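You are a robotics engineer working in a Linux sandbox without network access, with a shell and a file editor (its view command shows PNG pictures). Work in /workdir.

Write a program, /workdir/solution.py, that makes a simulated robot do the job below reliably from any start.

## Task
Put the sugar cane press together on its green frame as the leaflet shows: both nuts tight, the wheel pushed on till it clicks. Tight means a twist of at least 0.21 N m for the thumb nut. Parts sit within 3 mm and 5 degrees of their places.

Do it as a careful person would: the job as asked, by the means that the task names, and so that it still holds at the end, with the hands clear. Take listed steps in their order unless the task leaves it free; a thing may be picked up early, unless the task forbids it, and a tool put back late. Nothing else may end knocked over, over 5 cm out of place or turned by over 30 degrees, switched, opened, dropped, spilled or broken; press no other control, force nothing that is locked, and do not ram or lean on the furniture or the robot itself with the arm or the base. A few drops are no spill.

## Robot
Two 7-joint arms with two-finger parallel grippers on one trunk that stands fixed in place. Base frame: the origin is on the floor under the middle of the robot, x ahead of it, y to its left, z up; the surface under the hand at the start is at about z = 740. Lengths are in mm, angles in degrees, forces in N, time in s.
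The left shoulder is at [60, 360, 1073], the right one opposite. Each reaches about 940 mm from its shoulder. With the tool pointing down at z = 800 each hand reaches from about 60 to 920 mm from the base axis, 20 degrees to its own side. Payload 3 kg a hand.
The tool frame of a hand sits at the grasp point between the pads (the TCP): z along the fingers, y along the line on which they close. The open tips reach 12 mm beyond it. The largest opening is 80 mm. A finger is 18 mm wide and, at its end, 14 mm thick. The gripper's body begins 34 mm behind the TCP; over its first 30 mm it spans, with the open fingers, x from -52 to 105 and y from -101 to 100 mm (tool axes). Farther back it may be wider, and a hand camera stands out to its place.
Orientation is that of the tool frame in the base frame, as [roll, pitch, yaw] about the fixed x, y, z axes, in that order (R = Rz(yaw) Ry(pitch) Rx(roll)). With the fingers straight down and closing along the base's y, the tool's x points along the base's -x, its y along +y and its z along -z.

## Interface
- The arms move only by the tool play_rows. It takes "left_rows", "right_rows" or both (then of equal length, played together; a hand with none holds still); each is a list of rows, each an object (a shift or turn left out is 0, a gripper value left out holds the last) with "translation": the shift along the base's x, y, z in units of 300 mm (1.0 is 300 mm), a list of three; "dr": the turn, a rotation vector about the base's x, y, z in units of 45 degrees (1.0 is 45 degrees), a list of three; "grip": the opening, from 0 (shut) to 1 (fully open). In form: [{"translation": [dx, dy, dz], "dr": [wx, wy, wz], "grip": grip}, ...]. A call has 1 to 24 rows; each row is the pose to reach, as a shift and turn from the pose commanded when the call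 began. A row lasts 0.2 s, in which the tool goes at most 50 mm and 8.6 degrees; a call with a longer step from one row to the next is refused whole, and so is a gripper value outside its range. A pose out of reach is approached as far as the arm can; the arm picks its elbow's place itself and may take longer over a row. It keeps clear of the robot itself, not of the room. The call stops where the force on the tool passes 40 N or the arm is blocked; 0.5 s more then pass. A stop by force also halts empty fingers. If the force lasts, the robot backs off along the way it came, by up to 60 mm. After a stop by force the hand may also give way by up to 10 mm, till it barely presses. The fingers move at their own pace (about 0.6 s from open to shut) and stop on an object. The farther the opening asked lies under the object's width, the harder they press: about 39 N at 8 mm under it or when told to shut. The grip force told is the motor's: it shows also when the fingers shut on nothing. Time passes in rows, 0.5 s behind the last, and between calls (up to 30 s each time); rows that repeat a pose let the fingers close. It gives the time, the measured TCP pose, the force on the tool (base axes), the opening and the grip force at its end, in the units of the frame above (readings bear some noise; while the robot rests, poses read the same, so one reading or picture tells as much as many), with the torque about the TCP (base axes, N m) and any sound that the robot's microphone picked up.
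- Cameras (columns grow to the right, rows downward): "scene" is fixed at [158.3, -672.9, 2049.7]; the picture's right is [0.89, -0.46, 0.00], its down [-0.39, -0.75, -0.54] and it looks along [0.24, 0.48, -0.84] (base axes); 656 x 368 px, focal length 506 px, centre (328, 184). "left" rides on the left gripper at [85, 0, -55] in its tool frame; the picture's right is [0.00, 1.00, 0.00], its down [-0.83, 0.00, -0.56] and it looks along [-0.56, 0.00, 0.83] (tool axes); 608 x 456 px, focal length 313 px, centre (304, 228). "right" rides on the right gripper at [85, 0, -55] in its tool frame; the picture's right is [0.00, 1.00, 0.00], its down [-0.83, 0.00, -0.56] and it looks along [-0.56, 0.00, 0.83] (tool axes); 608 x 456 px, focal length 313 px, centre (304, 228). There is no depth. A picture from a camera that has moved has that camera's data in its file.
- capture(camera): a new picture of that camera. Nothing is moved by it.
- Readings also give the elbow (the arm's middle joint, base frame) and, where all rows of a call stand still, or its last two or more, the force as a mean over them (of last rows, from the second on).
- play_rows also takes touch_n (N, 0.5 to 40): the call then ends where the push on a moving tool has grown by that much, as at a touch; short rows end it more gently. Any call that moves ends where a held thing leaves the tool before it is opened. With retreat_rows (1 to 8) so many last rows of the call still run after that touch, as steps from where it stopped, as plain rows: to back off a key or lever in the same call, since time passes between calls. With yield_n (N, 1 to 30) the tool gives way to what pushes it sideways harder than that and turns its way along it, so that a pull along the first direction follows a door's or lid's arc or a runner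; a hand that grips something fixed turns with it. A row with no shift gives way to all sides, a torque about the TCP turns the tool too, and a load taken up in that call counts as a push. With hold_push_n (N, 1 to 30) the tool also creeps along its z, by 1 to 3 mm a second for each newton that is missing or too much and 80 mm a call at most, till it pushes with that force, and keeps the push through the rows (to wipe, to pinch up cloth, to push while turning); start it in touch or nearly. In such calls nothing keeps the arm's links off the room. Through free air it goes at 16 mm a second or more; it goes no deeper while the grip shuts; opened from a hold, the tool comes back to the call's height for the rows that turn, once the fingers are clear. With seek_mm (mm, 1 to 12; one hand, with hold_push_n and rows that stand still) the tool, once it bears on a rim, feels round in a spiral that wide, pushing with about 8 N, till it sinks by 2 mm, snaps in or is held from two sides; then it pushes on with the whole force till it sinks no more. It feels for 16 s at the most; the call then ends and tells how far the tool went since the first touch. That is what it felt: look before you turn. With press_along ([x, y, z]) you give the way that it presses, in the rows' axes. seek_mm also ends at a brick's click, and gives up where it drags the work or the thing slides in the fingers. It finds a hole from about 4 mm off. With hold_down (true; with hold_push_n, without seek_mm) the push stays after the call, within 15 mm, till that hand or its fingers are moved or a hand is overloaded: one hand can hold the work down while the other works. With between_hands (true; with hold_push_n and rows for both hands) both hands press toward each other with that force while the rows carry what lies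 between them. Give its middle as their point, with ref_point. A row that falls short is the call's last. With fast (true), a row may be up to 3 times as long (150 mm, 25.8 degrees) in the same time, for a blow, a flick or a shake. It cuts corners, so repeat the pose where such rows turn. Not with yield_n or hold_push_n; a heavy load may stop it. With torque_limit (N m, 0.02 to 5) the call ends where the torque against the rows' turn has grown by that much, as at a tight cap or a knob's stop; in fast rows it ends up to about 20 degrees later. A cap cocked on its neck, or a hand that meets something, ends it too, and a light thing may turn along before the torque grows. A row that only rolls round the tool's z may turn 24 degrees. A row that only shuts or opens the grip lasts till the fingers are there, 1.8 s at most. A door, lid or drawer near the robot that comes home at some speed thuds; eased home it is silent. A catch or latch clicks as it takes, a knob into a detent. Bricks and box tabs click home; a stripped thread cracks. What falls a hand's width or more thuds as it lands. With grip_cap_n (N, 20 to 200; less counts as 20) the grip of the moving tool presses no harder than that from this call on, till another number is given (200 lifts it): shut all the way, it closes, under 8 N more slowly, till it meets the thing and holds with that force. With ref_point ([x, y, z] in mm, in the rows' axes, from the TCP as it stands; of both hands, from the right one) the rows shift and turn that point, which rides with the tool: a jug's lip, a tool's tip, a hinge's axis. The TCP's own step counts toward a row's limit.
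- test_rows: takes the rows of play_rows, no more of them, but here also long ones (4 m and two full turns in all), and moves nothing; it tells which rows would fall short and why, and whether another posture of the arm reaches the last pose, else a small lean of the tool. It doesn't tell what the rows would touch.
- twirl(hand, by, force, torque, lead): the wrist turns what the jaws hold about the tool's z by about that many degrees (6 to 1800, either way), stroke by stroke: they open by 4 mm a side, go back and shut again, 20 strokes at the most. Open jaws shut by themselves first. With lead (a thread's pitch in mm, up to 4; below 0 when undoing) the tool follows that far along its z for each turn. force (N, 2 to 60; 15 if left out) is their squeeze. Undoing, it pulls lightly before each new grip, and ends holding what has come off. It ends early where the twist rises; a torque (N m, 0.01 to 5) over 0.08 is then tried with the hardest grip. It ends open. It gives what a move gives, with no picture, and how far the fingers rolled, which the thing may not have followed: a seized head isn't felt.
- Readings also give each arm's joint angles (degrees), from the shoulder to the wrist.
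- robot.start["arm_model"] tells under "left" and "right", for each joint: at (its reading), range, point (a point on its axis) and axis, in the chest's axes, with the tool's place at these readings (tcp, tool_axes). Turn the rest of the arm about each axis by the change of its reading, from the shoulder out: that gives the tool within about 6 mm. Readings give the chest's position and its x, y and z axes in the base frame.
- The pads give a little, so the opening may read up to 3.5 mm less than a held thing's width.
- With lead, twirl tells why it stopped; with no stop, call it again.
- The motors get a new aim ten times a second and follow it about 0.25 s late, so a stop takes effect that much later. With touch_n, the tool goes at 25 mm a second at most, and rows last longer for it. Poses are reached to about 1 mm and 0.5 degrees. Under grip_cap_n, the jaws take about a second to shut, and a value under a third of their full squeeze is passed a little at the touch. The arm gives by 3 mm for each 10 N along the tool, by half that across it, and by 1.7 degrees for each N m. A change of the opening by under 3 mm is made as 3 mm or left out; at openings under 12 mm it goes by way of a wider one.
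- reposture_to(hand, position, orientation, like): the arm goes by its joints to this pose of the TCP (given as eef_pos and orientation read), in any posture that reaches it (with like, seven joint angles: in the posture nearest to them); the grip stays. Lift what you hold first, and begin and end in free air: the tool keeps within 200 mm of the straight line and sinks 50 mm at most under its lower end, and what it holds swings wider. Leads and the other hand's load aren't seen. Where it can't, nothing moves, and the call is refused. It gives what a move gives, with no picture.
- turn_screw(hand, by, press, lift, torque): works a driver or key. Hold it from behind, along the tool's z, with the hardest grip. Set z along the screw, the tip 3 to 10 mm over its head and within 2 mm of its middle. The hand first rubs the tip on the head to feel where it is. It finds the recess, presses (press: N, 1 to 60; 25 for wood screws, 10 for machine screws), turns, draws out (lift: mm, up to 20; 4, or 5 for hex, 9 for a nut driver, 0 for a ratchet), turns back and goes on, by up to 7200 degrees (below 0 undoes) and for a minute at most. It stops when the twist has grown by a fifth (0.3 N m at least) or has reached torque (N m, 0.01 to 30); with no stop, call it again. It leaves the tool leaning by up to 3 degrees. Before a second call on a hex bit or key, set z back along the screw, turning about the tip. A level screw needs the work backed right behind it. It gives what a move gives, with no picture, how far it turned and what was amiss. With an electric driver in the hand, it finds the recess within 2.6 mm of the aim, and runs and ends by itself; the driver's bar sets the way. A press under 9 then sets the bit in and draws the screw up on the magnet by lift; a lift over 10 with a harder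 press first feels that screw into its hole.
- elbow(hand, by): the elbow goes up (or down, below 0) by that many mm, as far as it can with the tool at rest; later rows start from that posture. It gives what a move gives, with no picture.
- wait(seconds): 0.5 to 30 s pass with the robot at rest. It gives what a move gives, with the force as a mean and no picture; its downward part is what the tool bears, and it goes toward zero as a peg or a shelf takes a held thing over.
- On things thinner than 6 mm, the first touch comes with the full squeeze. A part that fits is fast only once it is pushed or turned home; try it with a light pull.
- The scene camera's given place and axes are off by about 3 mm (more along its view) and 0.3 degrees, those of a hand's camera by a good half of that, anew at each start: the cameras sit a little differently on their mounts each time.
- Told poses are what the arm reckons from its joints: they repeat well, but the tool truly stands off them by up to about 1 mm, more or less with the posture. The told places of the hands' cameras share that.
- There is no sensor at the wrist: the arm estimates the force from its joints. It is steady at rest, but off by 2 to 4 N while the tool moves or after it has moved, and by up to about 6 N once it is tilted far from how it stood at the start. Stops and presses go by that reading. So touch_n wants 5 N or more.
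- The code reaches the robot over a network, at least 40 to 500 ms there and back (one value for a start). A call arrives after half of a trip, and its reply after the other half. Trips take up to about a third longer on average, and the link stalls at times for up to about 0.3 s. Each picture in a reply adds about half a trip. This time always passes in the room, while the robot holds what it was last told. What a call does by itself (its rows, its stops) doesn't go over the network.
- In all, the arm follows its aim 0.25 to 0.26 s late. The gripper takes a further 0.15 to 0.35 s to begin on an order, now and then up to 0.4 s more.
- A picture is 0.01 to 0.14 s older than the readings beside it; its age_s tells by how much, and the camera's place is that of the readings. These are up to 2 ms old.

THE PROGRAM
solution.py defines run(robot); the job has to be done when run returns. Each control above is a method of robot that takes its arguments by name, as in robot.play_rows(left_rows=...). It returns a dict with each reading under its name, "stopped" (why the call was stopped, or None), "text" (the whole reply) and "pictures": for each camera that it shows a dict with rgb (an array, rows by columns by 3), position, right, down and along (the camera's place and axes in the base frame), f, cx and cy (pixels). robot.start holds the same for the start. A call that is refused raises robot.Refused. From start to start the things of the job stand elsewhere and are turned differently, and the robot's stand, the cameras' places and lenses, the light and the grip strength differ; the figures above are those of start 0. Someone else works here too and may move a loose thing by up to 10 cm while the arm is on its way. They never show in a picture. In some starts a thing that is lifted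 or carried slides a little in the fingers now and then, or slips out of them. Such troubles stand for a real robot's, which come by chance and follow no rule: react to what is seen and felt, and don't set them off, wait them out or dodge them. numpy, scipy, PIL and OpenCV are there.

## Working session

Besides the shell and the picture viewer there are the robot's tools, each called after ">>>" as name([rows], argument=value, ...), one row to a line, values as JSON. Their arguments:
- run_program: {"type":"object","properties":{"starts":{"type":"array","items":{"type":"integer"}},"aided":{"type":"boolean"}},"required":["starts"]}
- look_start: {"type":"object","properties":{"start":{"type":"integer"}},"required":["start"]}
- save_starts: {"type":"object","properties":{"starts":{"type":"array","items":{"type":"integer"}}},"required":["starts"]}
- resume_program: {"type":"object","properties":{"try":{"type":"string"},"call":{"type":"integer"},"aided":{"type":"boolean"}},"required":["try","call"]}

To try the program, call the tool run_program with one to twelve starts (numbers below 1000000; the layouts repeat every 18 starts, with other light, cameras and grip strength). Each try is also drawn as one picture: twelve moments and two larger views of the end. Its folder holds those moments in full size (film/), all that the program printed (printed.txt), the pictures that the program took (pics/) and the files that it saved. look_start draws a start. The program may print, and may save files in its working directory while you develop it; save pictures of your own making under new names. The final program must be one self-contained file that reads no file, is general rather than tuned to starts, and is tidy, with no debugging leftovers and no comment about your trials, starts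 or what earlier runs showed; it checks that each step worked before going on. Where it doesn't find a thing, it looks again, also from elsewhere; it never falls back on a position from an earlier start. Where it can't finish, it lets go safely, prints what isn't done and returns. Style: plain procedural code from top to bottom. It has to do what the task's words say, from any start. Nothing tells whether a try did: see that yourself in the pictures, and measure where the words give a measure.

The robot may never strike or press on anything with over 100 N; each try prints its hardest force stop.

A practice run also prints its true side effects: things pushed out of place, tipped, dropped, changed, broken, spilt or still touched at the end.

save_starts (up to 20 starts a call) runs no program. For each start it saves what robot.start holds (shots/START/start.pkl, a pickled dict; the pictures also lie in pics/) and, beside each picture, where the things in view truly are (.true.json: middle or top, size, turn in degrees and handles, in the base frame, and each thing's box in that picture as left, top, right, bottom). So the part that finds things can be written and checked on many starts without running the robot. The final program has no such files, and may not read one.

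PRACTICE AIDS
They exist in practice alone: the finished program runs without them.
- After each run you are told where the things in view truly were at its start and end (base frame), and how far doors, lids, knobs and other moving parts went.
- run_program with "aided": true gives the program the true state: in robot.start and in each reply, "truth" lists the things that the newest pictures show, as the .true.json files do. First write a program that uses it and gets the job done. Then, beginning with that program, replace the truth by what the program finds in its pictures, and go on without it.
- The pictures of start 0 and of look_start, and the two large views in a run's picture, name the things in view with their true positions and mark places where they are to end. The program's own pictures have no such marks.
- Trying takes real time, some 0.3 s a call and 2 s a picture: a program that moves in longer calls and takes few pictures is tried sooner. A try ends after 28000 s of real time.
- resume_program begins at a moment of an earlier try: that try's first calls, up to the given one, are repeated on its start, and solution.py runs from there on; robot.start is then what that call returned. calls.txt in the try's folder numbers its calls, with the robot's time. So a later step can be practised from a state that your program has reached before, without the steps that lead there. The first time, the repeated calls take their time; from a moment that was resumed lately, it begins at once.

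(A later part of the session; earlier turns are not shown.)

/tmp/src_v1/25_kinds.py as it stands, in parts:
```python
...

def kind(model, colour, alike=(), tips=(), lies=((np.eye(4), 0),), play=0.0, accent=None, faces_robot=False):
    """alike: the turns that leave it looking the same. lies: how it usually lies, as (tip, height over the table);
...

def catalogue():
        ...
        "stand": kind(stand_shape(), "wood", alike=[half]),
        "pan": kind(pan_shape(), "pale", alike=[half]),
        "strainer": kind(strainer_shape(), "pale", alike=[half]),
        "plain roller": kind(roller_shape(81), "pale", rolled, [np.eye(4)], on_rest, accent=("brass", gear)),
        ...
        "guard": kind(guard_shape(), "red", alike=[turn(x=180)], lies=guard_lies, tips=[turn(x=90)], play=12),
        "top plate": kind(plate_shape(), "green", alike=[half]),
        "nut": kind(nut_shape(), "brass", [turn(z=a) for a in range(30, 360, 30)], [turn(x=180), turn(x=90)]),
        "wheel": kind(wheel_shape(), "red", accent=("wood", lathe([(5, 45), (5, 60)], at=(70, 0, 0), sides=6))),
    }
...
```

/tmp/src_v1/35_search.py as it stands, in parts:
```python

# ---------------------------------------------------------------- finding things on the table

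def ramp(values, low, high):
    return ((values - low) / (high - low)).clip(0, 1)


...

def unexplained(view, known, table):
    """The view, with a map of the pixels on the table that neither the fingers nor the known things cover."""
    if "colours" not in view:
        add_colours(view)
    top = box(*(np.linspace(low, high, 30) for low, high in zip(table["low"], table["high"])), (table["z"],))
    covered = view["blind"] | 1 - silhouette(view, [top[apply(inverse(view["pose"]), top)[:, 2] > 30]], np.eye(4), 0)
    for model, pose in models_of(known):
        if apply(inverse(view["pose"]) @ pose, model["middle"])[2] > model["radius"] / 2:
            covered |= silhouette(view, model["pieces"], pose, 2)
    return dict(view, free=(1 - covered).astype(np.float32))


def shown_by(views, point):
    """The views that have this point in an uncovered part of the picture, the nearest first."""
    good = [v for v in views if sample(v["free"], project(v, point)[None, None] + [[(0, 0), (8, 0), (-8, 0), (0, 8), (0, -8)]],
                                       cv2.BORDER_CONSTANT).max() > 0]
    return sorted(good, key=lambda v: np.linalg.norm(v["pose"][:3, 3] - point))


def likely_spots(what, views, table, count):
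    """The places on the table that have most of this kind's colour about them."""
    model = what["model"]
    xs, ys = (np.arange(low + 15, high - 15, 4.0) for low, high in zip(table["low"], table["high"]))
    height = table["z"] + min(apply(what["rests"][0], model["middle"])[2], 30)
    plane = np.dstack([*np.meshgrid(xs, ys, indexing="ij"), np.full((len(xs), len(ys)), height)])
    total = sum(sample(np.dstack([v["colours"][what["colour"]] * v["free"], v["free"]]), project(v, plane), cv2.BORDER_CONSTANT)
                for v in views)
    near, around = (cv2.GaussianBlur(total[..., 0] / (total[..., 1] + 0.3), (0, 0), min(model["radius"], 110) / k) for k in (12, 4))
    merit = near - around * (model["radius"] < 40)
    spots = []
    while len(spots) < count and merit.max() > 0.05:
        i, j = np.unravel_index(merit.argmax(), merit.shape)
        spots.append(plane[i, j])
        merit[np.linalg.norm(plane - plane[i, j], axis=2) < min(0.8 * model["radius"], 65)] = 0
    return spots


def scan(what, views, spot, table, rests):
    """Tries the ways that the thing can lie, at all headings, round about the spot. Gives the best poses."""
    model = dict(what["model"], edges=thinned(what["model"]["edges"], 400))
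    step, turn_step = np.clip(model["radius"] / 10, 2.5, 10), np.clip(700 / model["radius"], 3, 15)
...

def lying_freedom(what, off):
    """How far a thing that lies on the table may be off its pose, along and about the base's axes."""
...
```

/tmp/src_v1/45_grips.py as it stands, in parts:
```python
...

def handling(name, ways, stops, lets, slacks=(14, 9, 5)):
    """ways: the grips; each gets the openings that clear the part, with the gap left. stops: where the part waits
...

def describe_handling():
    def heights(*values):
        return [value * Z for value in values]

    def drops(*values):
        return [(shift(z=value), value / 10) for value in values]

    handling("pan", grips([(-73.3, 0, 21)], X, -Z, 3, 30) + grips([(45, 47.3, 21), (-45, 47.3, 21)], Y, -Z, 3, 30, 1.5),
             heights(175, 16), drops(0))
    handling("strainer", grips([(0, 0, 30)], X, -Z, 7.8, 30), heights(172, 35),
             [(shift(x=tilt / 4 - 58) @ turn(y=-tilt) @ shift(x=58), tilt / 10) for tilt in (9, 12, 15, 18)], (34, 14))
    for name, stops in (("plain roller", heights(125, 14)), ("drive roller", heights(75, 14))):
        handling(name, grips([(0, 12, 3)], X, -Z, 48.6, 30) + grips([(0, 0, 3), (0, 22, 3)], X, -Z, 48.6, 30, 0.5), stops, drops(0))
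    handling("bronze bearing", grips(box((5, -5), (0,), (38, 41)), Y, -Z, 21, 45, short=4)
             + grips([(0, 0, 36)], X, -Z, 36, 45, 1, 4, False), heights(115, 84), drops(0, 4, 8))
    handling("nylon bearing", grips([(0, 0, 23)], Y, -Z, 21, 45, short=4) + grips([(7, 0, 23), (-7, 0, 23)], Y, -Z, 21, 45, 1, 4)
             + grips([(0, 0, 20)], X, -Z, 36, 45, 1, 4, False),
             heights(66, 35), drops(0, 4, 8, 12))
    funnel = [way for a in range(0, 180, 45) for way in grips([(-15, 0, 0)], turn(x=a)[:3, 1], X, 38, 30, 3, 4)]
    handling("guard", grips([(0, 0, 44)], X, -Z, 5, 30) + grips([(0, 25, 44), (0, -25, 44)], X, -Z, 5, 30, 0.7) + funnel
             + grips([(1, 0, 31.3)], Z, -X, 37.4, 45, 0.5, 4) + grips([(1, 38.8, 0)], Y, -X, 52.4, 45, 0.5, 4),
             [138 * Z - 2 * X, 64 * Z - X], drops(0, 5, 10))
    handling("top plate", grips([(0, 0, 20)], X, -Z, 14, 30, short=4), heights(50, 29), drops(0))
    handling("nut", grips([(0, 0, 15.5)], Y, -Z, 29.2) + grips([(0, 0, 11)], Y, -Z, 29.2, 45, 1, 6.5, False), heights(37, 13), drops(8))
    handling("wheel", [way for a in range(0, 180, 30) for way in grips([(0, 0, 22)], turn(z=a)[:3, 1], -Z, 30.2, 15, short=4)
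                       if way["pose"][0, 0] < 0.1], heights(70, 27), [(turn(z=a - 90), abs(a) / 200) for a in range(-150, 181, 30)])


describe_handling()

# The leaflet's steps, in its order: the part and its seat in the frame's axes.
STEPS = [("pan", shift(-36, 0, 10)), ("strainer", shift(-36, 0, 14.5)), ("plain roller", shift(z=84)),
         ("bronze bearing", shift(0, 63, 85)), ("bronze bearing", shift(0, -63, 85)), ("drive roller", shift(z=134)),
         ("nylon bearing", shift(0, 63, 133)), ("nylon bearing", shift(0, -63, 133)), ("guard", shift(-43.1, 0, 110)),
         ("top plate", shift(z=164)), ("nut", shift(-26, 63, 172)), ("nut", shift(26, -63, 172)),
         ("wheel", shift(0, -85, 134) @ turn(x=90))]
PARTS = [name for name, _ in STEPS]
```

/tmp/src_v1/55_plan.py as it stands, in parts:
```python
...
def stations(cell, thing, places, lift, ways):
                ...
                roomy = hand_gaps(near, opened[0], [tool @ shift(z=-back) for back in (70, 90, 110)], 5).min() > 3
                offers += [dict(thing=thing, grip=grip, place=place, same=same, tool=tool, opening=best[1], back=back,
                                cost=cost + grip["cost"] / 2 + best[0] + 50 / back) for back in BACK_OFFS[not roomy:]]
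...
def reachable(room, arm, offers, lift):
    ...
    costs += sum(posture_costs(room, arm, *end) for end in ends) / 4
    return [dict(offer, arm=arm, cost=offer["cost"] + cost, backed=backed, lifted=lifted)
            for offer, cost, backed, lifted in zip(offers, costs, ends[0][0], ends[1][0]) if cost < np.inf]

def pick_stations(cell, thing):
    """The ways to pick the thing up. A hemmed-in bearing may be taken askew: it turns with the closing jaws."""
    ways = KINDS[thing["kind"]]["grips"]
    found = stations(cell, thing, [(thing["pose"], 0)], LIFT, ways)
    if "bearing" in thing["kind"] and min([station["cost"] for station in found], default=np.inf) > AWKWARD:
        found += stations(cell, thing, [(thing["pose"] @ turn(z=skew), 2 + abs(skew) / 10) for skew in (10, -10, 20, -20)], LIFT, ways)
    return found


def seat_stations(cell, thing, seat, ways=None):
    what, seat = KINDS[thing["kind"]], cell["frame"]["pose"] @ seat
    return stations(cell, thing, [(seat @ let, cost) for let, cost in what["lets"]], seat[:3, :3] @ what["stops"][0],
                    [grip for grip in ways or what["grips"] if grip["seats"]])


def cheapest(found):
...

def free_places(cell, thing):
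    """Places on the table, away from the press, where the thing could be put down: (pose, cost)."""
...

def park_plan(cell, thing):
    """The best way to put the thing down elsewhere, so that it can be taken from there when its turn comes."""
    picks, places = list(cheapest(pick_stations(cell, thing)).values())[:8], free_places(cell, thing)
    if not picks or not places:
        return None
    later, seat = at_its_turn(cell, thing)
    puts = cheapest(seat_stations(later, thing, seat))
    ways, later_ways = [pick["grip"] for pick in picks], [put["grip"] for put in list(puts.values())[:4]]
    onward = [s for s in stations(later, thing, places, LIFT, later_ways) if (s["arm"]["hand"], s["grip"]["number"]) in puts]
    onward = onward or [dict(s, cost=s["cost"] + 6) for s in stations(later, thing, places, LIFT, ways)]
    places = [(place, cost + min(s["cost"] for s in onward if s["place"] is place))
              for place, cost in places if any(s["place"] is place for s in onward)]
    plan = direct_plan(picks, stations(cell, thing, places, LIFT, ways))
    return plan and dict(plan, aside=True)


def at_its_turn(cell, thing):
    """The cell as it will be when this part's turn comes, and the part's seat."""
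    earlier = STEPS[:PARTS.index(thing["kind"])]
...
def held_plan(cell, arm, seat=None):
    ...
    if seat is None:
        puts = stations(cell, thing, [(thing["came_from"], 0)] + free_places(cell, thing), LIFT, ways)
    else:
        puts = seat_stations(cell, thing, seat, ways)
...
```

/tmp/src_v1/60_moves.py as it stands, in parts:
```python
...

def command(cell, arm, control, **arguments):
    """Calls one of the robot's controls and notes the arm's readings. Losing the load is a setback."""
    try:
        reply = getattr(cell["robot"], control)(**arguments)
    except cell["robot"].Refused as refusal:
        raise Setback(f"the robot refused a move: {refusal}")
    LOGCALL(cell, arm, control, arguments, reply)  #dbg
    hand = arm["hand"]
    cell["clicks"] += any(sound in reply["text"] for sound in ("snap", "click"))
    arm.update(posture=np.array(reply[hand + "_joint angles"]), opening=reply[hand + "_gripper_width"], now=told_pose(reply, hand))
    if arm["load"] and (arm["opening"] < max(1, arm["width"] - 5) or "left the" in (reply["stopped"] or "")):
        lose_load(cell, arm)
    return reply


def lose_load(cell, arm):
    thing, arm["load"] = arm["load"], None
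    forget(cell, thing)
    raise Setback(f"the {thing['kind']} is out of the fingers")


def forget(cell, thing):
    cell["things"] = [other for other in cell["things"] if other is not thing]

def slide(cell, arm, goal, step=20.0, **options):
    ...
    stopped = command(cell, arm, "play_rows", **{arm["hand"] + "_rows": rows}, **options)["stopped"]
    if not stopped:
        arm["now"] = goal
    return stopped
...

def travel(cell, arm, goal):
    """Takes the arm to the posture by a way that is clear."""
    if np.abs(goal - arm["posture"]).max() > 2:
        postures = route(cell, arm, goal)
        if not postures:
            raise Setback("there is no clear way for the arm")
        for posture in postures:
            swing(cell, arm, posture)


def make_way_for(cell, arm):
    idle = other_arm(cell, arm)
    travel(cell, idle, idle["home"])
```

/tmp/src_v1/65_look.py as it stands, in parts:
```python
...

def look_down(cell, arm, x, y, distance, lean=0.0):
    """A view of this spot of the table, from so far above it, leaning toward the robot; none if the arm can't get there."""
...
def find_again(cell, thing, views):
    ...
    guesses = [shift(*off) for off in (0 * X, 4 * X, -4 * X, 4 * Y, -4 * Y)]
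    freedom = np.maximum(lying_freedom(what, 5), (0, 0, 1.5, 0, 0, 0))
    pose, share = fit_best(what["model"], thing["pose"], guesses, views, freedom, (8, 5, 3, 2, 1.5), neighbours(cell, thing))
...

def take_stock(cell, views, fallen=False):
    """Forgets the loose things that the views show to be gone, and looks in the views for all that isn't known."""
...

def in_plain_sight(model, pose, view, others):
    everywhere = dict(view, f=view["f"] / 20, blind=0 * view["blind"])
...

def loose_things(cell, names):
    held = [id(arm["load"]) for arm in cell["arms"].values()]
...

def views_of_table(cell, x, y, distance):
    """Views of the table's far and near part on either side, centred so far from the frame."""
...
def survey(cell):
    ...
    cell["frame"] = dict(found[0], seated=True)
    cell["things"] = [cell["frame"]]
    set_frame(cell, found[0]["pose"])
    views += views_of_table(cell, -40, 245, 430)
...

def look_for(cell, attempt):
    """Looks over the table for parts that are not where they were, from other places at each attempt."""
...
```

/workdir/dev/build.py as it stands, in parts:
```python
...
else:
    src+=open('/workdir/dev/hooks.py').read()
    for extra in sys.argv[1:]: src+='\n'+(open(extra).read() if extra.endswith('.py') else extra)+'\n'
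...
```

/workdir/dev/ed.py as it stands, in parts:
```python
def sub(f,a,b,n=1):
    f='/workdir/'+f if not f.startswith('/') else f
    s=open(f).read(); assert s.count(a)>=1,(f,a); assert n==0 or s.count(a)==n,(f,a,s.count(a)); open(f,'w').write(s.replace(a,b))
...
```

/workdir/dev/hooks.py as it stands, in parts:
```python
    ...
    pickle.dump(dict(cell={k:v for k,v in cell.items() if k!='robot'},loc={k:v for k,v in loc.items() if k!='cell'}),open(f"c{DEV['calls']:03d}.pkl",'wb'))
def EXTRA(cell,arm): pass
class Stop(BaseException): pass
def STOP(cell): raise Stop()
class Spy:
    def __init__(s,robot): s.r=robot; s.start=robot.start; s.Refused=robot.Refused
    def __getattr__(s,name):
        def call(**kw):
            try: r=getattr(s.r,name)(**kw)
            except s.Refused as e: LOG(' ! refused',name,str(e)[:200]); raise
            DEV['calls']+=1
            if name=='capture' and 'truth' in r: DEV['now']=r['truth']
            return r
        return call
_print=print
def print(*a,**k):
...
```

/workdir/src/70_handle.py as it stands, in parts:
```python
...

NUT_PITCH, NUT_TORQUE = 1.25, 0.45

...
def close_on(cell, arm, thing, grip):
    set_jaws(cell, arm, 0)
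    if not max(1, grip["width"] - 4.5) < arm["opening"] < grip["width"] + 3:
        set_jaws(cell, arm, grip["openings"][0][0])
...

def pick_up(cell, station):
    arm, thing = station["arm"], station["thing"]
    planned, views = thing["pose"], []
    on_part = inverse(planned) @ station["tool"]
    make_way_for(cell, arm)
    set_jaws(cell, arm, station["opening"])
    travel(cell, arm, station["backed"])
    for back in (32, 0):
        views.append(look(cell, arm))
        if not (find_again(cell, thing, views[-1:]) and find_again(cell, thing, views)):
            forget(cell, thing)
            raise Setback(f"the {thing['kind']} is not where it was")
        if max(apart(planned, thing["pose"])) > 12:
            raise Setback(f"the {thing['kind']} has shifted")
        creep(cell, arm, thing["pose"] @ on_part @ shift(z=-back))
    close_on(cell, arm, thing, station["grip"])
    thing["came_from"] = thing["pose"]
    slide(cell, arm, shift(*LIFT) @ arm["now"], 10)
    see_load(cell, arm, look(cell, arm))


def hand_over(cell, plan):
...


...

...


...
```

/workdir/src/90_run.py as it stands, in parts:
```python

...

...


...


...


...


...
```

```bash
cd /workdir; cat > /tmp/e1.py <<'E'
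import sys; sys.path.insert(0,'/workdir/dev')
from ed import *
S='src/35_search.py'
redef(S,'unexplained','''
def unexplained(view, known, table):
    """The view, with a map of the pixels on the table that neither the fingers nor the known things cover."""
    if "colours" not in view:
        add_colours(view)
    top = box(*(np.linspace(low, high, 30) for low, high in zip(table["low"], table["high"])), (table["z"],))
    covered = view["blind"] | 1 - silhouette(view, [top[apply(inverse(view["pose"]), top)[:, 2] > 30]], np.eye(4), 0)
    for model, pose in models_of(known):
        if in_front(view, model, pose):
            covered |= silhouette(view, model["pieces"], pose, 2)
    return dict(view, free=(1 - covered).astype(np.float32))


def in_front(view, model, pose):
    return apply(inverse(view["pose"]) @ pose, model["middle"])[2] > model["radius"] / 2


def without_known_edges(view, known):
    """The view, blind along the edges of the known things."""
    blind, models = view["blind"].copy(), models_of(known)
    for k, (model, pose) in enumerate(models):
        if in_front(view, model, pose):
            points, tangents = visible_edges(model, pose, view, models[:k] + models[k + 1:])
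            ends = np.stack([project(view, apply(pose, points + side * 1.5 * tangents)) for side in BOTH], axis=1)
            cv2.polylines(blind, list(ends.round().astype(np.int32)), False, 1, 2)
    return dict(view, blind=blind)


def with_relief(table, known):
    """The table, with a map of how high these things stand on it."""
    size = (np.subtract(table["high"], table["low"]) / RELIEF_CELL).astype(int)
    heights = np.zeros(size[::-1], np.float32)
    for model, pose in models_of(known):
        points = apply(pose, model["skin"])
        columns, rows = ((points[:, :2] - table["low"]) / RELIEF_CELL).round().astype(int).clip(0, size - 1).T
        np.maximum.at(heights, (rows, columns), points[:, 2] - table["z"])
    return dict(table, relief=cv2.morphologyEx(heights, cv2.MORPH_CLOSE, np.ones((3, 3))))


def ground(table, points):
    """The height of the table's relief under points, which are given as rows x columns x 3."""
    return table["z"] + sample(table["relief"], (points[..., :2] - table["low"]) / RELIEF_CELL)
''')
sub(S,'''# ---------------------------------------------------------------- finding things on the table
''','''# ---------------------------------------------------------------- finding things on the table

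RELIEF_CELL = 4.0

''')
sub(S,'''    height = table["z"] + min(apply(what["rests"][0], model["middle"])[2], 30)
    plane = np.dstack([*np.meshgrid(xs, ys, indexing="ij"), np.full((len(xs), len(ys)), height)])
''','''    plane = np.dstack(np.meshgrid(xs, ys, indexing="ij"))
    plane = np.dstack([plane, ground(table, plane) + min(apply(what["rests"][0], model["middle"])[2], 30)])
''')
redef(S,'scan','''
def scan_offsets(model):
    step, count = np.clip(model["radius"] / 10, 2.5, 10), max(6, int(model["radius"] / 17))
    return np.arange(-count, count + 1) * step


def scan(what, views, spot, table, rests):
    """Tries the ways that the thing can lie, at all headings, round about the spot. Gives the poses, the best first."""
    model, steps = dict(what["model"], edges=thinned(what["model"]["edges"], 400)), scan_offsets(what["model"])
    grid, turn_step, maps, found = box(steps, steps, (0,)), np.clip(700 / model["radius"], 3, 15), [], []
    for view in views:
        blur = 0.5 * (steps[1] - steps[0]) * view["f"] / np.linalg.norm(view["pose"][:3, 3] - spot)
        directions = cv2.GaussianBlur(view["directions"] * view["free"][..., None], (0, 0), blur) * max(1, blur / 1.3)
        maps.append([np.dstack([directions, view["free"]])]
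                    + [np.dstack([view["colours"][colour] * view["free"], view["free"]]) for colour, _ in what["paint"]])
    for rest in rests:
        period = 360 / sum(abs(rest[2, :3] @ (same[:3, :3] @ rest[2, :3]) - 1) < 0.01 for same in what["alike"])
        for yaw in np.arange(-30, 31, turn_step) if what["faces_robot"] else np.arange(0, period, turn_step):
            pose = shift(spot[0], spot[1], table["z"]) @ turn(z=yaw) @ rest
            skin = apply(pose, thinned(model["skin"], 40)) + grid[:, None]
            offsets = np.c_[grid[:, :2], np.sort(ground(table, skin) - skin[..., 2])[:, -4].clip(0)]
            sums = np.zeros((len(maps[0]), len(offsets), 2))
            for view, (edge_map, *colour_maps) in zip(views, maps):
                points, tangents = (thinned(rows, 90) for rows in visible_edges(model, shift(*np.median(offsets, 0)) @ pose, view))
                if len(points):
                    along = unit(project(view, apply(pose, points + tangents)) - project(view, apply(pose, points)))
                    seen = sample(edge_map, project(view, apply(pose, points) + offsets[:, None]), cv2.BORDER_CONSTANT)
                    agree = seen[..., 0] * (along[:, 1] ** 2 - along[:, 0] ** 2) - seen[..., 1] * 2 * along[:, 0] * along[:, 1]
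                    sums[0] += np.c_[agree.mean(1), seen[..., 2].mean(1)]
                for k, (colour_map, (_, places)) in enumerate(zip(colour_maps, what["paint"])):
                    sums[k + 1] += sample(colour_map, project(view, apply(pose, places) + offsets[:, None]), cv2.BORDER_CONSTANT).mean(1)
            means = sums[..., 0] / (sums[..., 1] + 0.3)
            merit = means[0] + 0.5 * means[1:].mean(0)
            found.append((merit.max(), shift(*offsets[merit.argmax()]) @ pose))
    return [pose for _, pose in sorted(found, key=lambda entry: -entry[0])]
''')
redef(S,'lying_freedom','''
def lying_freedom(play, off):
    """How far a thing that lies on the table may be off its pose, along and about the base's axes."""
    return np.array([off, off, play, play, play, off])


def offers_at(name, spot, views, known, table, rests, play):
    """The likeliest ways in which a thing of this kind may lie near the spot, each with its merit."""
    what, near, offers = KINDS[name], shown_by(views, spot)[:3], []
    model = dict(what["model"], edges=thinned(what["model"]["edges"], 900))
    reaches = (8, 6, 4, 3, 2, 1.5) if model["radius"] > 40 else (3, 3, 2, 1.5)
    for pose in scan(what, near, spot, table, rests)[:min(2 + len(rests), 20)] if near else []:
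        pose, share = fit(model, pose, near, lying_freedom(play, 10), reaches, models_of(known))
        offers.append(dict(kind=name, pose=pose, merit=share * ramp(colour_share(what, pose, near), 0.1, 0.5), seated=False, fallen=False))
    return offers
''')
redef(S,'search','''
def search(names, views, known, table):
    """Looks all over the table for things of these kinds, one for each name, lying as usual. Gives those that it finds."""
    views, table, offers = [unexplained(view, known, table) for view in views], with_relief(table, []), []
    for name in sorted(set(names)):
        for spot in likely_spots(KINDS[name], views, table, len(names) + 3):
            offers += offers_at(name, spot, views, known, table, KINDS[name]["rests"], KINDS[name]["play"])
    found, wanted = [], list(names)
    for offer in sorted(offers, key=lambda offer: -offer["merit"]):
        if offer["merit"] > 0.3 and offer["kind"] in wanted and not any(overlap(offer, other, -1) for other in found + known):
            wanted.remove(offer["kind"])
            found.append(offer)
    return found + (search(wanted, views, known + found, table) if found and wanted else [])


def any_lies(what):
    """Poses with every side of the thing upward, about 20 degrees apart."""
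    ups = []
    for tilt in range(0, 181, 20):
        for yaw in np.linspace(0, 360, 1 + int(18 * np.sin(np.radians(tilt))), endpoint=False):
            tip = turn(x=tilt) @ turn(z=yaw)
            if all(up[2, :3] @ same[:3, :3] @ tip[2, :3] < 0.975 for up in ups for same in what["alike"]):
                ups.append(tip)
    return [resting(what["model"], tip) for tip in ups]


def rummage(name, views, known, table, lost_at):
    """Looks for a fallen part, which may lie in any way and on other things. Gives it, if it finds it."""
    what, flat, heaped = KINDS[name], with_relief(table, []), with_relief(table, known)
    same_colour = [thing for thing in known if KINDS[thing["kind"]]["colour"] == what["colour"]]
    spots = [(spot, surface) for covers, surface in ((known, flat), (same_colour, heaped))
             for spot in likely_spots(what, [unexplained(view, covers, table) for view in views], surface, 3)]
    steps = np.arange(-4, 5) * scan_offsets(what["model"])[-1] * 2
    tiles = np.array([tile + lost_at for tile in box(steps, steps, (0,)) if np.linalg.norm(tile) < 150])
    tiles[:, 2] = ground(with_relief(table, same_colour), tiles[None])[0]
    spots += [(tile, heaped) for tile in tiles if tile[2] > table["z"] + 3 or np.allclose(tile[:2], lost_at[:2])]
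    views, best = [unexplained(without_known_edges(view, known), [], table) for view in views], dict(merit=0.3)
    for rests, count in ((what["falls"], len(spots)), (any_lies(what), 3)):
        merits = []
        for spot, surface in spots[:count]:
            offers = [dict(offer, merit=offer["merit"] * credit(offer, views, known, table), fallen=True)
                      for offer in offers_at(name, spot, views, known, surface, rests, 10)]
            merits.append(max([offer["merit"] for offer in offers], default=0))
            best = max([best, *offers], key=lambda offer: offer["merit"])
            LOGOFFER(spot, offers)  #dbg
        if best["merit"] > 0.55:
            break
        spots = [spots[k] for k in np.argsort(merits)[::-1]]
    return [best] if "pose" in best else []


def credit(thing, views, known, table):
    """How far a pose can be believed: not if little of the thing would show, nor if it would be in the table or in other things."""
    (model, pose), = models_of([thing])
    if apply(pose, model["corners"])[:, 2].min() < table["z"] - 5 or any(overlap(thing, other, 1.5) for other in known):
        return 0.0
    views = shown_by(views, apply(pose, model["middle"]))[:3]
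    return ramp(np.sum([sight(model, pose, view, models_of(known)) for view in views]), 0.2, 1.2)


def sight(model, pose, view, others):
    """The share that the view shows of those of the model's edges that face it."""
    everywhere = dict(view, f=view["f"] / 20, blind=0 * view["blind"])
    return in_front(view, model, pose) and len(visible_edges(model, pose, view, others)[0]) / (len(visible_edges(model, pose, everywhere)[0]) + 1)
''')
redef(S,'overlap','''
def overlap(one, other, depth):
    """Whether two things would be in one another, deeper than so many mm."""
    (model, pose), (other_model, other_pose) = sorted(models_of([one, other]), key=lambda entry: entry[0]["radius"])
    if depth < 0 and {one["kind"], other["kind"]} <= {"pan", "strainer"}:
        return np.linalg.norm(pose[:2, 3] - other_pose[:2, 3]) < 60
    points = apply(inverse(other_pose) @ pose, thinned(model["skin"], 300))
    return np.mean(depth_in(other_model["solids"], points) > depth) > 0.15
''')
K='src/25_kinds.py'
sub(K,'play=0.0, accent','play=0.5, accent')
sub(K,'"pan": kind(pan_shape(), "pale", alike=[half]),','"pan": kind(pan_shape(), "pale", [half], [turn(x=180)]),')
sub(K,'"strainer": kind(strainer_shape(), "pale", alike=[half]),','"strainer": kind(strainer_shape(), "pale", [half], [turn(y=160)]),')
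sub(K,'"top plate": kind(plate_shape(), "green", alike=[half]),','"top plate": kind(plate_shape(), "green", [half], [turn(x=180), turn(y=147)]),')
sub(K,'"wheel": kind(wheel_shape(), "red", accent','"wheel": kind(wheel_shape(), "red", tips=[turn(y=158)], accent')

G='src/45_grips.py'
redef(G,'handling','''
def handling(name, ways, stops, lets, spare=(), skews=(), slacks=(14, 9, 5)):
    """ways: the grips; each gets the openings that clear the part, with the gap left. stops: where the part waits
    over its seat while the camera lines it up. lets: where it may be let go of, from its seat, each with a cost.
    spare: more grips, for a part that has fallen. skews: turns that the closing jaws can give it, each with a cost."""
    path, skin = [shift(z=-back) for back in (0, 6, 15, 30)], KINDS[name]["model"]["skin"]
    for number, way in enumerate([*ways, *spare]):
        gaps = [(opening, block_gaps(hand_blocks(opening), way["pose"] @ path, skin, 8).min())
                for opening in np.unique(np.minimum(way["width"] + np.array(slacks), 80))[::-1]]
        way.update(number=number, openings=[(opening, gap) for opening, gap in gaps if gap > 1])
    KINDS[name].update(grips=[way for way in ways if way["openings"]], stops=stops, lets=lets, skews=skews,
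                       spare=[dict(way, cost=way["cost"] + 3, seats=False) for way in spare if way["openings"]])
''')
redef(G,'describe_handling','''
def heights(*values):
    return [value * Z for value in values]


def drops(*values):
    return [(shift(z=value), value / 10) for value in values]


def describe_handling():
    handling("pan", grips([(-73.3, 0, 21)], X, -Z, 3, 30) + grips([(45, 47.3, 21), (-45, 47.3, 21)], Y, -Z, 3, 30, 1.5),
             heights(175, 16), drops(0), grips([(0, 47.3, 21)], Y, -Z, 3, 45) + grips([(-73.3, 25, 21), (-73.3, -25, 21)], X, -Z, 3, 45))
    handling("strainer", grips([(0, 0, 30)], X, -Z, 7.8, 30), heights(172, 35),
             [(shift(x=tilt / 4 - 58) @ turn(y=-tilt) @ shift(x=58), tilt / 10) for tilt in (9, 12, 15, 18)],
             grips([(0, 0, 29)], Y, -Z, 31.4, 60, short=3) + grips([(-45, 38.5, -3), (0, 38.5, -3), (45, 38.5, -3)], Y, Z, 2, 15),
             [(shift(z=30) @ turn(y=skew) @ shift(z=-30), 3) for skew in (12, -12)], (34, 14))
    for name, stops in (("plain roller", heights(125, 14)), ("drive roller", heights(75, 14))):
        handling(name, grips([(0, 12, 3)], X, -Z, 48.6, 30) + grips([(0, 0, 3), (0, 22, 3)], X, -Z, 48.6, 30, 0.5), stops, drops(0),
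                 grips([(0, -20, 3), (0, 0, 3), (0, 22, 3)], X, -Z, 48.6, 60))
    skews = [(turn(z=skew), 2 + abs(skew) / 10) for skew in (10, -10, 20, -20)]
    lying = grips([(0, 0, 10)], Y, X, 21, 30, short=4) + grips([(0, 0, 10)], X, Y, 36, 30, short=4)
    handling("bronze bearing", grips(box((5, -5), (0,), (38, 41)), Y, -Z, 21, 45, short=4)
             + grips([(0, 0, 36)], X, -Z, 36, 45, 1, 4, False), heights(115, 84), drops(0, 4, 8), [dict(way) for way in lying], skews)
    handling("nylon bearing", grips([(0, 0, 23)], Y, -Z, 21, 45, short=4) + grips([(7, 0, 23), (-7, 0, 23)], Y, -Z, 21, 45, 1, 4)
             + grips([(0, 0, 20)], X, -Z, 36, 45, 1, 4, False), heights(66, 35), drops(0, 4, 8, 12),
             lying + grips([(0, 0, 9)], Y, Z, 21, 45, short=4) + grips([(0, 0, 9)], X, Z, 36, 45, short=4), skews)
    funnel = [way for a in range(0, 180, 45) for way in grips([(-15, 0, 0)], turn(x=a)[:3, 1], X, 38, 30, 3, 4)]
    handling("guard", grips([(0, 0, 44)], X, -Z, 5, 30) + grips([(0, 25, 44), (0, -25, 44)], X, -Z, 5, 30, 0.7) + funnel
             + grips([(1, 0, 31.3)], Z, -X, 37.4, 45, 0.5, 4) + grips([(1, 38.8, 0)], Y, -X, 52.4, 45, 0.5, 4),
             [138 * Z - 2 * X, 64 * Z - X], drops(0, 5, 10), grips([(0, 59, 0), (0, 59, 30), (0, 59, -30)], X, -Y, 5, 30))
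    handling("top plate", grips([(0, 0, 20)], X, -Z, 14, 30, short=4), heights(50, 29), drops(0),
             grips([(0, 0, 20)], Y, -Z, 56, 45, short=4) + grips([(0, 0, 0), (0, 50, 0)], X, Z, 76, 15) + grips([(0, 70, 4)], Z, -Y, 8, 30)
             + grips([(30, 0, 4), (30, 50, 4), (30, -50, 4)], Z, -X, 8, 30))
    handling("nut", grips([(0, 0, 15.5)], Y, -Z, 29.2) + grips([(0, 0, 11)], Y, -Z, 29.2, 45, 1, 6.5, False), heights(37, 13), drops(8),
             grips([(0, 0, 8)], Y, Z, 29.2, 45, short=6.5) + grips([(0, 0, 10.5)], Y, X, 29.2, 15, short=2))
    spokes = [way for a in range(0, 360, 60) for toward in (Z, -Z) for way in grips([turn(z=a)[:3, 0] * 42 + 5.8 * Z], turn(z=a)[:3, 1], toward, 7.6, 15, short=5)]
    handling("wheel", [way for a in range(0, 180, 30) for way in grips([(0, 0, 22)], turn(z=a)[:3, 1], -Z, 30.2, 15, short=4)
                       if way["pose"][0, 0] < 0.1], heights(70, 27), [(turn(z=a - 90), abs(a) / 200) for a in range(-150, 181, 30)], spokes)
''')

P='src/55_plan.py'
redef(P,'pick_stations','''
def pick_stations(cell, thing):
    """The ways to pick the thing up. If it is hemmed in, it may be taken askew: it turns with the closing jaws."""
    what, lift = KINDS[thing["kind"]], lift_for(cell, thing)
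    found = stations(cell, thing, [(thing["pose"], 0)], lift, what["grips"] + what["spare"] * thing["fallen"])
    if what["skews"] and min([station["cost"] for station in found], default=np.inf) > AWKWARD:
        found += stations(cell, thing, [(thing["pose"] @ skew, cost) for skew, cost in what["skews"]], lift, what["grips"])
    return found


def lift_for(cell, thing):
    """The way up for a thing that is picked up; from between the frame's posts it leads over their tops."""
    x, y, z = apply(inverse(cell["frame"]["pose"]) @ thing["pose"], KINDS[thing["kind"]]["model"]["skin"]).T
    return np.maximum(LIFT, (195 - z.min()) * Z * ((np.abs(x) < 52) & (np.abs(y) < 72)).any())
''')
sub(P,'opening=best[1], back=back,','opening=best[1], back=back, lift=lift,')
sub(P,'''    return [dict(offer, arm=arm, cost=offer["cost"] + cost, backed''','''    costs += [2 * arm["failures"].count((offer["thing"]["kind"], offer["grip"]["number"])) for offer in offers]
    return [dict(offer, arm=arm, cost=offer["cost"] + cost, backed''')
redef(P,'free_places','''
def free_places(cell, thing, rest):
    """Places on the table, away from the press, where the thing could be put down lying like this: (pose, cost)."""
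    what, frame = KINDS[thing["kind"]], cell["frame"]["pose"]
    if "roller" in thing["kind"]:
        return []
    flat = cKDTree(room_of(cell, [other for other in cell["things"] if other is not thing])["points"][:, :2])
    local = box(np.arange(-220, 260, 15), np.arange(-480, 530, 15), (0,))
    spots, span = apply(frame, local), np.linalg.norm(apply(rest, what["model"]["corners"])[:, :2], axis=1).max()
    free = np.minimum(flat.query(spots[:, :2])[0], spots[:, 0] - cell["table"]["low"][0] - 15) - span
    costs = 40 / free.clip(8, 70) + np.linalg.norm(spots - thing["pose"][:3, 3], axis=1) / 400
    costs[(free < 8) | ((np.abs(local[:, 1] - 10) < 190) & (local[:, 0] > -140))] = np.inf
    places = []
    while len(places) < 24 and costs.min() < np.inf:
        spot = spots[costs.argmin()]
        places += [(shift(*spot) @ turn(z=yaw) @ rest, costs.min()) for yaw in range(0, 360 // min(len(what["alike"]), 2), 45)]
        costs[np.linalg.norm(spots - spot, axis=1) < 130] = np.inf
    return places


def lies_for(thing):
    """The ways in which the thing may be put down: as it usually lies; a small fallen one also on its side or its head."""
    what = KINDS[thing["kind"]]
    return what["falls"] if thing["fallen"] and what["model"]["radius"] < 40 else what["rests"][:1]
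''')
redef(P,'park_plan','''
def park_plan(cell, thing):
    """The best way to put the thing down elsewhere, so that it can be taken from there when its turn comes."""
    picks = list(cheapest(pick_stations(cell, thing)).values())[:40 if thing["fallen"] else 8]
    later, seat = at_its_turn(cell, thing)
    puts = cheapest(seat_stations(later, thing, seat))
    ways, later_ways = [pick["grip"] for pick in picks], [put["grip"] for put in list(puts.values())[:4]]
    for rest in lies_for(thing) if picks else []:
        places = free_places(cell, thing, rest)
        onward = [s for s in stations(later, thing, places, LIFT, later_ways) if (s["arm"]["hand"], s["grip"]["number"]) in puts]
        onward = onward or [dict(s, cost=s["cost"] + 6) for s in stations(later, thing, places, LIFT, ways)]
        places = [(place, cost + min(s["cost"] for s in onward if s["place"] is place))
                  for place, cost in places if any(s["place"] is place for s in onward)]
        plan = direct_plan(picks, stations(cell, thing, places, LIFT, ways))
        if plan:
            return dict(plan, aside=True)
    return None
''')
sub(P,'''        puts = stations(cell, thing, [(thing["came_from"], 0)] + free_places(cell, thing), LIFT, ways)
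''','''        places = [place for rest in lies_for(thing) for place in free_places(cell, thing, rest)]
        puts = stations(cell, thing, places + [(thing["came_from"], 10 * thing["fallen"])], LIFT, ways)
''')

M='src/60_moves.py'
redef(M,'command','''
def command(cell, arm, control, **arguments):
    """Calls one of the robot's controls and notes the arm's readings. Losing a load is a setback."""
    try:
        reply = getattr(cell["robot"], control)(**arguments)
    except cell["robot"].Refused as refusal:
        raise Setback(f"the robot refused a move: {refusal}")
    LOGCALL(cell, arm, control, arguments, reply)  #dbg
    hand = arm["hand"]
    cell["clicks"] += any(sound in reply["text"] for sound in ("snap", "click"))
    arm.update(posture=np.array(reply[hand + "_joint angles"]), opening=reply[hand + "_gripper_width"], now=told_pose(reply, hand))
    for holder in cell["arms"].values():
        if holder["load"] and reply[holder["hand"] + "_gripper_width"] < max(1, holder["width"] - 5):
            lose_load(cell, holder)
    if arm["load"] and "left the" in (reply["stopped"] or ""):
        lose_load(cell, arm)
    return reply
''')
redef(M,'lose_load','''
def lose_load(cell, arm):
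    thing, arm["load"] = arm["load"], None
    LOGLOST(cell, arm, thing)  #dbg
    thing["pose"] = arm["now"] @ arm["hold"]
    cell["fallen"].add(thing["kind"])
    lose(cell, thing, "is out of the fingers")
''')
redef(M,'forget','''
def lose(cell, thing, how):
    """Notes that a part has to be looked for, which is a setback."""
    forget(cell, thing)
    cell["lost"] = thing
    raise Setback(f"the {thing['kind']} {how}")


def forget(cell, thing):
    cell["things"] = [other for other in cell["things"] if other is not thing]
''')
sub(M,'''    if not stopped:
        arm["now"] = goal''','''    if not stopped and "yield_n" not in options:
        arm["now"] = goal''')
redef(M,'travel','''
def travel(cell, arm, goal):
    """Takes the arm to the posture by a way that is clear; if there is none from here, from higher up."""
    if np.abs(goal - arm["posture"]).max() > 2:
        postures = route(cell, arm, goal)
        if not postures and arm["now"][2, 3] < cell["table"]["z"] + 300:
            creep(cell, arm, shift(z=100) @ arm["now"])
            postures = route(cell, arm, goal)
        if not postures:
            raise Setback("there is no clear way for the arm")
        for posture in postures:
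            swing(cell, arm, posture)
''')

L='src/65_look.py'
redef(L,'look_down','''
def look_down(cell, arm, x, y, distance, lean=0.0, yaw=0.0):
    """A view of this spot of the table, from so far off, leaning toward the robot; none if the arm can't get there."""
    spot = np.array([x, y, cell["table"]["z"]])
    cameras = [turn(z=yaw + other) @ turn(y=34.2 - lean - more) @ DOWN @ MOUNT for more in (0, 15, 30) for other in (0, 40, -40)]
    tools = np.array([shift(*spot - camera[:3, 3]) @ camera @ shift(z=-distance) @ inverse(MOUNT) for camera in cameras])
    room = room_of(cell, cell["things"], [at_home(other_arm(cell, arm))])
    postures, costs = postures_for(room, arm, tools)
    costs += np.where(hand_gaps(room, hand_blocks(80), tools, 30) < 25, np.inf, np.arange(len(tools)) / 2)
    if costs.min() == np.inf:
        return []
    make_way_for(cell, arm)
    travel(cell, arm, postures[costs.argmin()])
    if arm["opening"] < 75:
        set_jaws(cell, arm, 80)
    return [look(cell, arm)]
''')
sub(L,'''    freedom = np.maximum(lying_freedom(what, 5), (0, 0, 1.5, 0, 0, 0))''','''    freedom = np.maximum(lying_freedom(max(what["play"], 3 * thing["fallen"]), 5), (0, 0, 1.5, 0, 0, 0))''')
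redef(L,'take_stock','''
def take_stock(cell, views):
    """Forgets the loose things that the views show to be gone, and looks in the views for all that isn't known."""
    for thing in loose_things(cell, ["rest", "stand", *PARTS]):
        model, others = KINDS[thing["kind"]]["model"], neighbours(cell, thing)
        clear = [view for view in views if sight(model, thing["pose"], view, others) > 0.6]
        if clear and not find_again(cell, thing, clear):
            forget(cell, thing)
    for name in missing(cell, cell["fallen"]):
        LOGRUMMAGE(cell, name, views)  #dbg
        cell["things"] += rummage(name, views, cell["things"], cell["table"], cell["lost"]["pose"][:3, 3])
        LOGFOUND(cell, name, views)  #dbg
    for group in LOOK_ALIKES:
        names = missing(cell, set(group) - cell["fallen"])
        if names:
            found = search(names, views, cell["things"], cell["table"])  #dbg
            for thing in found: LOGFIT(cell, "found", thing, thing["pose"], thing["merit"], None)  #dbg
            cell["things"] += found; continue  #dbg
            cell["things"] += search(names, views, cell["things"], cell["table"])
''')
s=open('/workdir/'+L).read(); a=s.index('def in_plain_sight'); b=s.index('def loose_things'); open('/workdir/'+L,'w').write(s[:a]+s[b:])
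redef(L,'views_of_table','''
def arms_in_turn(cell):
    """The arm that is out, then the other."""
    return sorted(cell["arms"].values(), key=lambda arm: -np.abs(arm["posture"] - arm["home"]).max())


def views_of_table(cell, x, y, distance):
    """Views of the table's far and near part on either side, centred so far from the frame."""
    frame = cell["frame"]["pose"]
    return [view for arm in arms_in_turn(cell) for ahead, lean in ((x + 230, 20), (x, 0))
            for view in look_down(cell, arm, frame[0, 3] + ahead, frame[1, 3] + arm["side"] * y, distance, lean)]


def views_about(cell, spot, distance):
    """Views of a spot from above, from the front and from either side."""
    return [view for arm, first in zip(arms_in_turn(cell), (0, 35)) for lean, yaw in ((first, 0), (30, -50 * arm["side"]))
            for view in look_down(cell, arm, spot[0], spot[1], distance, lean, yaw)]
''')
redef(L,'look_for','''
def look_for(cell, name, attempt):
    """Looks for a part: about the spot where the last was lost, then over the table, from other places at each attempt."""
    views = views_about(cell, cell["lost"]["pose"][:3, 3], (370, 430, 330)[attempt % 3])
    take_stock(cell, views)
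    if missing(cell, [name]):
        x, y, distance = ((-40, 245, 430), (-110, 120, 340), (-80, 380, 360), (20, 60, 380))[attempt % 4]
        take_stock(cell, views + views_of_table(cell, x, y, distance))
    cell["fallen"].update(missing(cell, [name]))
    cell["lost"] = dict(cell["lost"], kind=None)
''')
sub(L,'''    cell["things"] = [cell["frame"]]
''','''    cell.update(things=[cell["frame"]], lost=dict(cell["frame"], kind=None))
''')

H='src/70_handle.py'
sub(H,'NUT_PITCH, NUT_TORQUE = 1.25, 0.45','NUT_PITCH, NUT_TRAVEL = 1.25, 8.0\nNUT_TORQUES = (0.4, 0.4, 0.4, 0.33, 0.27, 0.27)')
sub(H,'''grip["width"] - 4.5) < arm["opening"] < grip["width"] + 3:''','''grip["width"] - 4.5) < arm["opening"] < grip["width"] + 4:''')
redef(H,'pick_up','''
def pick_up(cell, station):
    arm, thing = station["arm"], station["thing"]
    planned, views = thing["pose"], []
    on_part = inverse(planned) @ station["tool"]
    make_way_for(cell, arm)
    set_jaws(cell, arm, station["opening"])
    travel(cell, arm, station["backed"])
    for back in (32, 0):
        views.append(look(cell, arm))
        if not (find_again(cell, thing, views[-1:]) and find_again(cell, thing, views)):
            lose(cell, thing, "is not where it was")
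        if max(apart(planned, thing["pose"])) > 12:
            raise Setback(f"the {thing['kind']} has shifted")
        creep(cell, arm, thing["pose"] @ on_part @ shift(z=-back))
    close_on(cell, arm, thing, station["grip"])
    thing["came_from"], begin = thing["pose"], arm["now"]
    if slide(cell, arm, shift(*station["lift"]) @ begin, 10):
        slide(cell, arm, begin, 10, touch_n=7)
        let_go(cell, arm, station["opening"], station["back"])
        raise Setback(f"the {thing['kind']} is caught on something")
    see_load(cell, arm, look(cell, arm))
''')
sub(H,'''    if not find_again(cell, thing, [look(cell, arm)]):
        forget(cell, thing)''','''    if not find_again(cell, thing, [look(cell, arm)]):
        cell["fallen"].add(thing["kind"])
        lose(cell, thing, "is not where it was put")''')
redef(H,'tighten','''
def lay_flat(cell, arm, seat):
    """Loosens the grip on the tilted strainer, and leads its tab to the middle with the nearer fingertip."""
    arm["load"] = None
    set_jaws(cell, arm, 18)
    x, _, z = min(apply(inverse(seat) @ arm["now"], box((0,), (-9, 9), (12,))), key=lambda tip: tip[0])
    slide(cell, arm, shift(*seat[:3, :3] @ (-3.9 - x, 0, 25 - z)) @ arm["now"], 2, touch_n=7)


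def tighten(cell, arm, nut):
    """Lets the nut settle on its stud, where it has this pose, and turns it down. Tells whether it has got tight."""
    arm["load"], turned = None, 0.0
    set_jaws(cell, arm, arm["width"] + 7)
    top = nut @ arm["grip"]["pose"] @ shift(z=-2.5)
    slide(cell, arm, top, 3, touch_n=7)
    for torque in NUT_TORQUES:
        reply = command(cell, arm, "twirl", hand=arm["hand"], by=1800, force=35, torque=torque, lead=NUT_PITCH)
        if "torque" in (reply["stopped"] or ""):
            return True
        turned += abs(reply["fingers rolled"])
        due = top @ shift(z=min(NUT_PITCH * turned / 360, NUT_TRAVEL))
        slide(cell, arm, shift(*(due - arm["now"])[:3, 3]) @ arm["now"], 3, touch_n=7)
    return False
''')
redef(H,'fit_in','''
def fit_in(cell, station, seat):
    """Brings the held part into its seat, makes it fast if it has to be, lets go of it and checks that it sits there."""
    arm, place, seat = station["arm"], station["place"] @ station["same"], cell["frame"]["pose"] @ seat
    thing, name, out = arm["load"], arm["load"]["kind"], seat[:3, 2]
    stops = [seat[:3, :3] @ stop for stop in KINDS[name]["stops"]]
    travel(cell, arm, station["lifted"])
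    home = line_up(cell, arm, place, stops[0])
    creep(cell, arm, shift(*stops[1]) @ home)
    home = line_up(cell, arm, place, stops[1])
    clicks, fast = cell["clicks"], True
    if feel_in(cell, arm, home, out) > (9 if name == "nut" else 4):
        for stop in stops[::-1]:
            slide(cell, arm, shift(*stop) @ home, 8)
        raise Setback(f"the {name} did not go in")
    if name == "strainer":
        lay_flat(cell, arm, home @ arm["hold"] @ inverse(place) @ seat)
    if name == "nut":
        fast = tighten(cell, arm, home @ arm["hold"])
    if name == "wheel":
        fast = click_on(cell, arm, out, clicks)
    LOG("fast", fast)  #dbg
    EXTRA(cell, arm)  #dbg
    let_go(cell, arm, station["opening"], 50)
    thing["pose"] = place if name == "wheel" else seat @ station["same"]
    check_seat(cell, arm, thing, out)
    if not fast:
        cell["doubts"].append(f"the {name} is in its place but did not prove to be fast")
''')
redef(H,'check_seat','''
def check_seat(cell, arm, thing, out):
    """Looks whether the part has the pose that it should have by now; if it seems not to, from above as well."""
    model, wanted, views = KINDS[thing["kind"]]["model"], thing["pose"], [look(cell, arm)]
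    guesses = [shift(*height * out) for height in (0, 4, 9, 16)]
    for more in ((), (20, 0), (40, -40 * arm["side"])):
        views += look_down(cell, arm, *wanted[:2, 3], 380, *more) if more else []
        seen = [dict(view, pose=inverse(see_frame(cell, view, wanted[:3, 3])) @ view["pose"]) for view in views]
        pose, share = fit_best(model, wanted, guesses, seen, np.ones(6), (6, 4, 3, 2, 1.5), neighbours(cell, thing))
        LOGFIT(cell, "seat", thing, pose, share, seen[-1])  #dbg
        if share > 0.3 and close(pose, wanted):
            thing["seated"] = True
            return
    cell["fallen"].add(thing["kind"])
    lose(cell, thing, "is not in its place")


def close(pose, wanted):
    off, askew = apart(pose, wanted)
    return off < 3 and askew < 5
''')

R='src/90_run.py'
open('/workdir/'+R,'w').write('''

# ---------------------------------------------------------------- the job

ATTEMPTS = 10


def set_up(robot):
    start = robot.start
    cell = dict(robot=robot, arms={}, things=[], fallen=set(), clicks=0, doubts=[], table=dict(z=740.0, low=(200, -520), high=(900, 520)))
    for hand, (x, y) in zip(HANDS, ((380, 470), (380, -380))):
        arm = cell["arms"][hand] = read_arm(start, hand)
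        arm.update(posture=np.array(start[hand + "_joint angles"]), opening=start[hand + "_gripper_width"], now=told_pose(start, hand),
                   load=None, failures=[], mount_error=find_mount_error([start["pictures"][hand]]))
        arm["home"] = solve_arm(arm, (shift(x, y, 1300) @ DOWN)[None], arm["posture"][None])[0][0]
    return cell


def carry_out(cell, plan, seat=None):
    """Picks a part up and seats it or puts it aside. Grips that fail with the part still at hand are shunned after that."""
    LOGPLAN(cell, plan)  #dbg
    try:
        pick_up(cell, plan["pick"])
        if "meeting" in plan:
            hand_over(cell, plan)
        if "aside" in plan:
            put_aside(cell, plan["put"])
        else:
            fit_in(cell, plan["put"], seat)
    except Setback:
        for station in [] if cell["lost"]["kind"] else [plan["pick"], plan["put"]]:
            station["arm"]["failures"].append((station["thing"]["kind"], station["grip"]["number"]))
        raise


def clear_the_way(cell, name):
    """Moves parts of later steps that lie badly to a free place, while they can be got at."""
    for thing in loose_things(cell, set(PARTS) - {name}):
        if "lies_badly" not in thing:
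            thing["lies_badly"] = lies_badly(cell, thing)
        plan = thing["lies_badly"] and park_plan(cell, thing)
        if plan:
            carry_out(cell, plan)
            thing["lies_badly"] = False


def put_down(cell, arm):
    put = held_plan(cell, arm)
    if not put:
        raise Setback(f"there is no place to put the {arm['load']['kind']} down")
    put_aside(cell, put)


def try_step(cell, name, seat, attempt):
    """One try at getting a part into its seat, from whatever state the last try has left."""
    for arm in cell["arms"].values():
        if arm["load"]:
            make_way_for(cell, arm)
            put = arm["load"]["kind"] == name and attempt % 3 and held_plan(cell, arm, seat)
            if put:
                return fit_in(cell, put, seat)
            put_down(cell, arm)
    if cell["lost"]["kind"] or not loose_things(cell, [name]):
        look_for(cell, cell["lost"]["kind"] or name, attempt)
    for thing in loose_things(cell, {name} - {"nut", "wheel"}):
        if any(close(thing["pose"], cell["frame"]["pose"] @ seat @ same) for same in KINDS[name]["alike"]):
            return thing.update(seated=True)
    clear_the_way(cell, name)
    things = loose_things(cell, [name])
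    if not things:
        raise Setback(f"the {name} is not to be seen")
    fallen = [thing for thing in things if thing["fallen"]]
    plan = seat_plan(cell, fallen or things, seat)
    if plan:
        return carry_out(cell, plan, seat)
    for thing in sorted(loose_things(cell, PARTS), key=lambda thing: apart(thing["pose"], (fallen or things)[0]["pose"])[0])[:3]:
        plan = park_plan(cell, thing)
        if plan:
            carry_out(cell, plan)
            break
    raise Setback(f"the {name} could not be taken where it lay")


def do_step(cell, name, seat):
    for attempt in range(ATTEMPTS):
        try:
            try_step(cell, name, seat, attempt)
            return True
        except Setback as setback:
            print(f"Setback: {setback}.")
    return False


def rest_arms(cell):
    """Puts down what the hands still hold, and takes them clear."""
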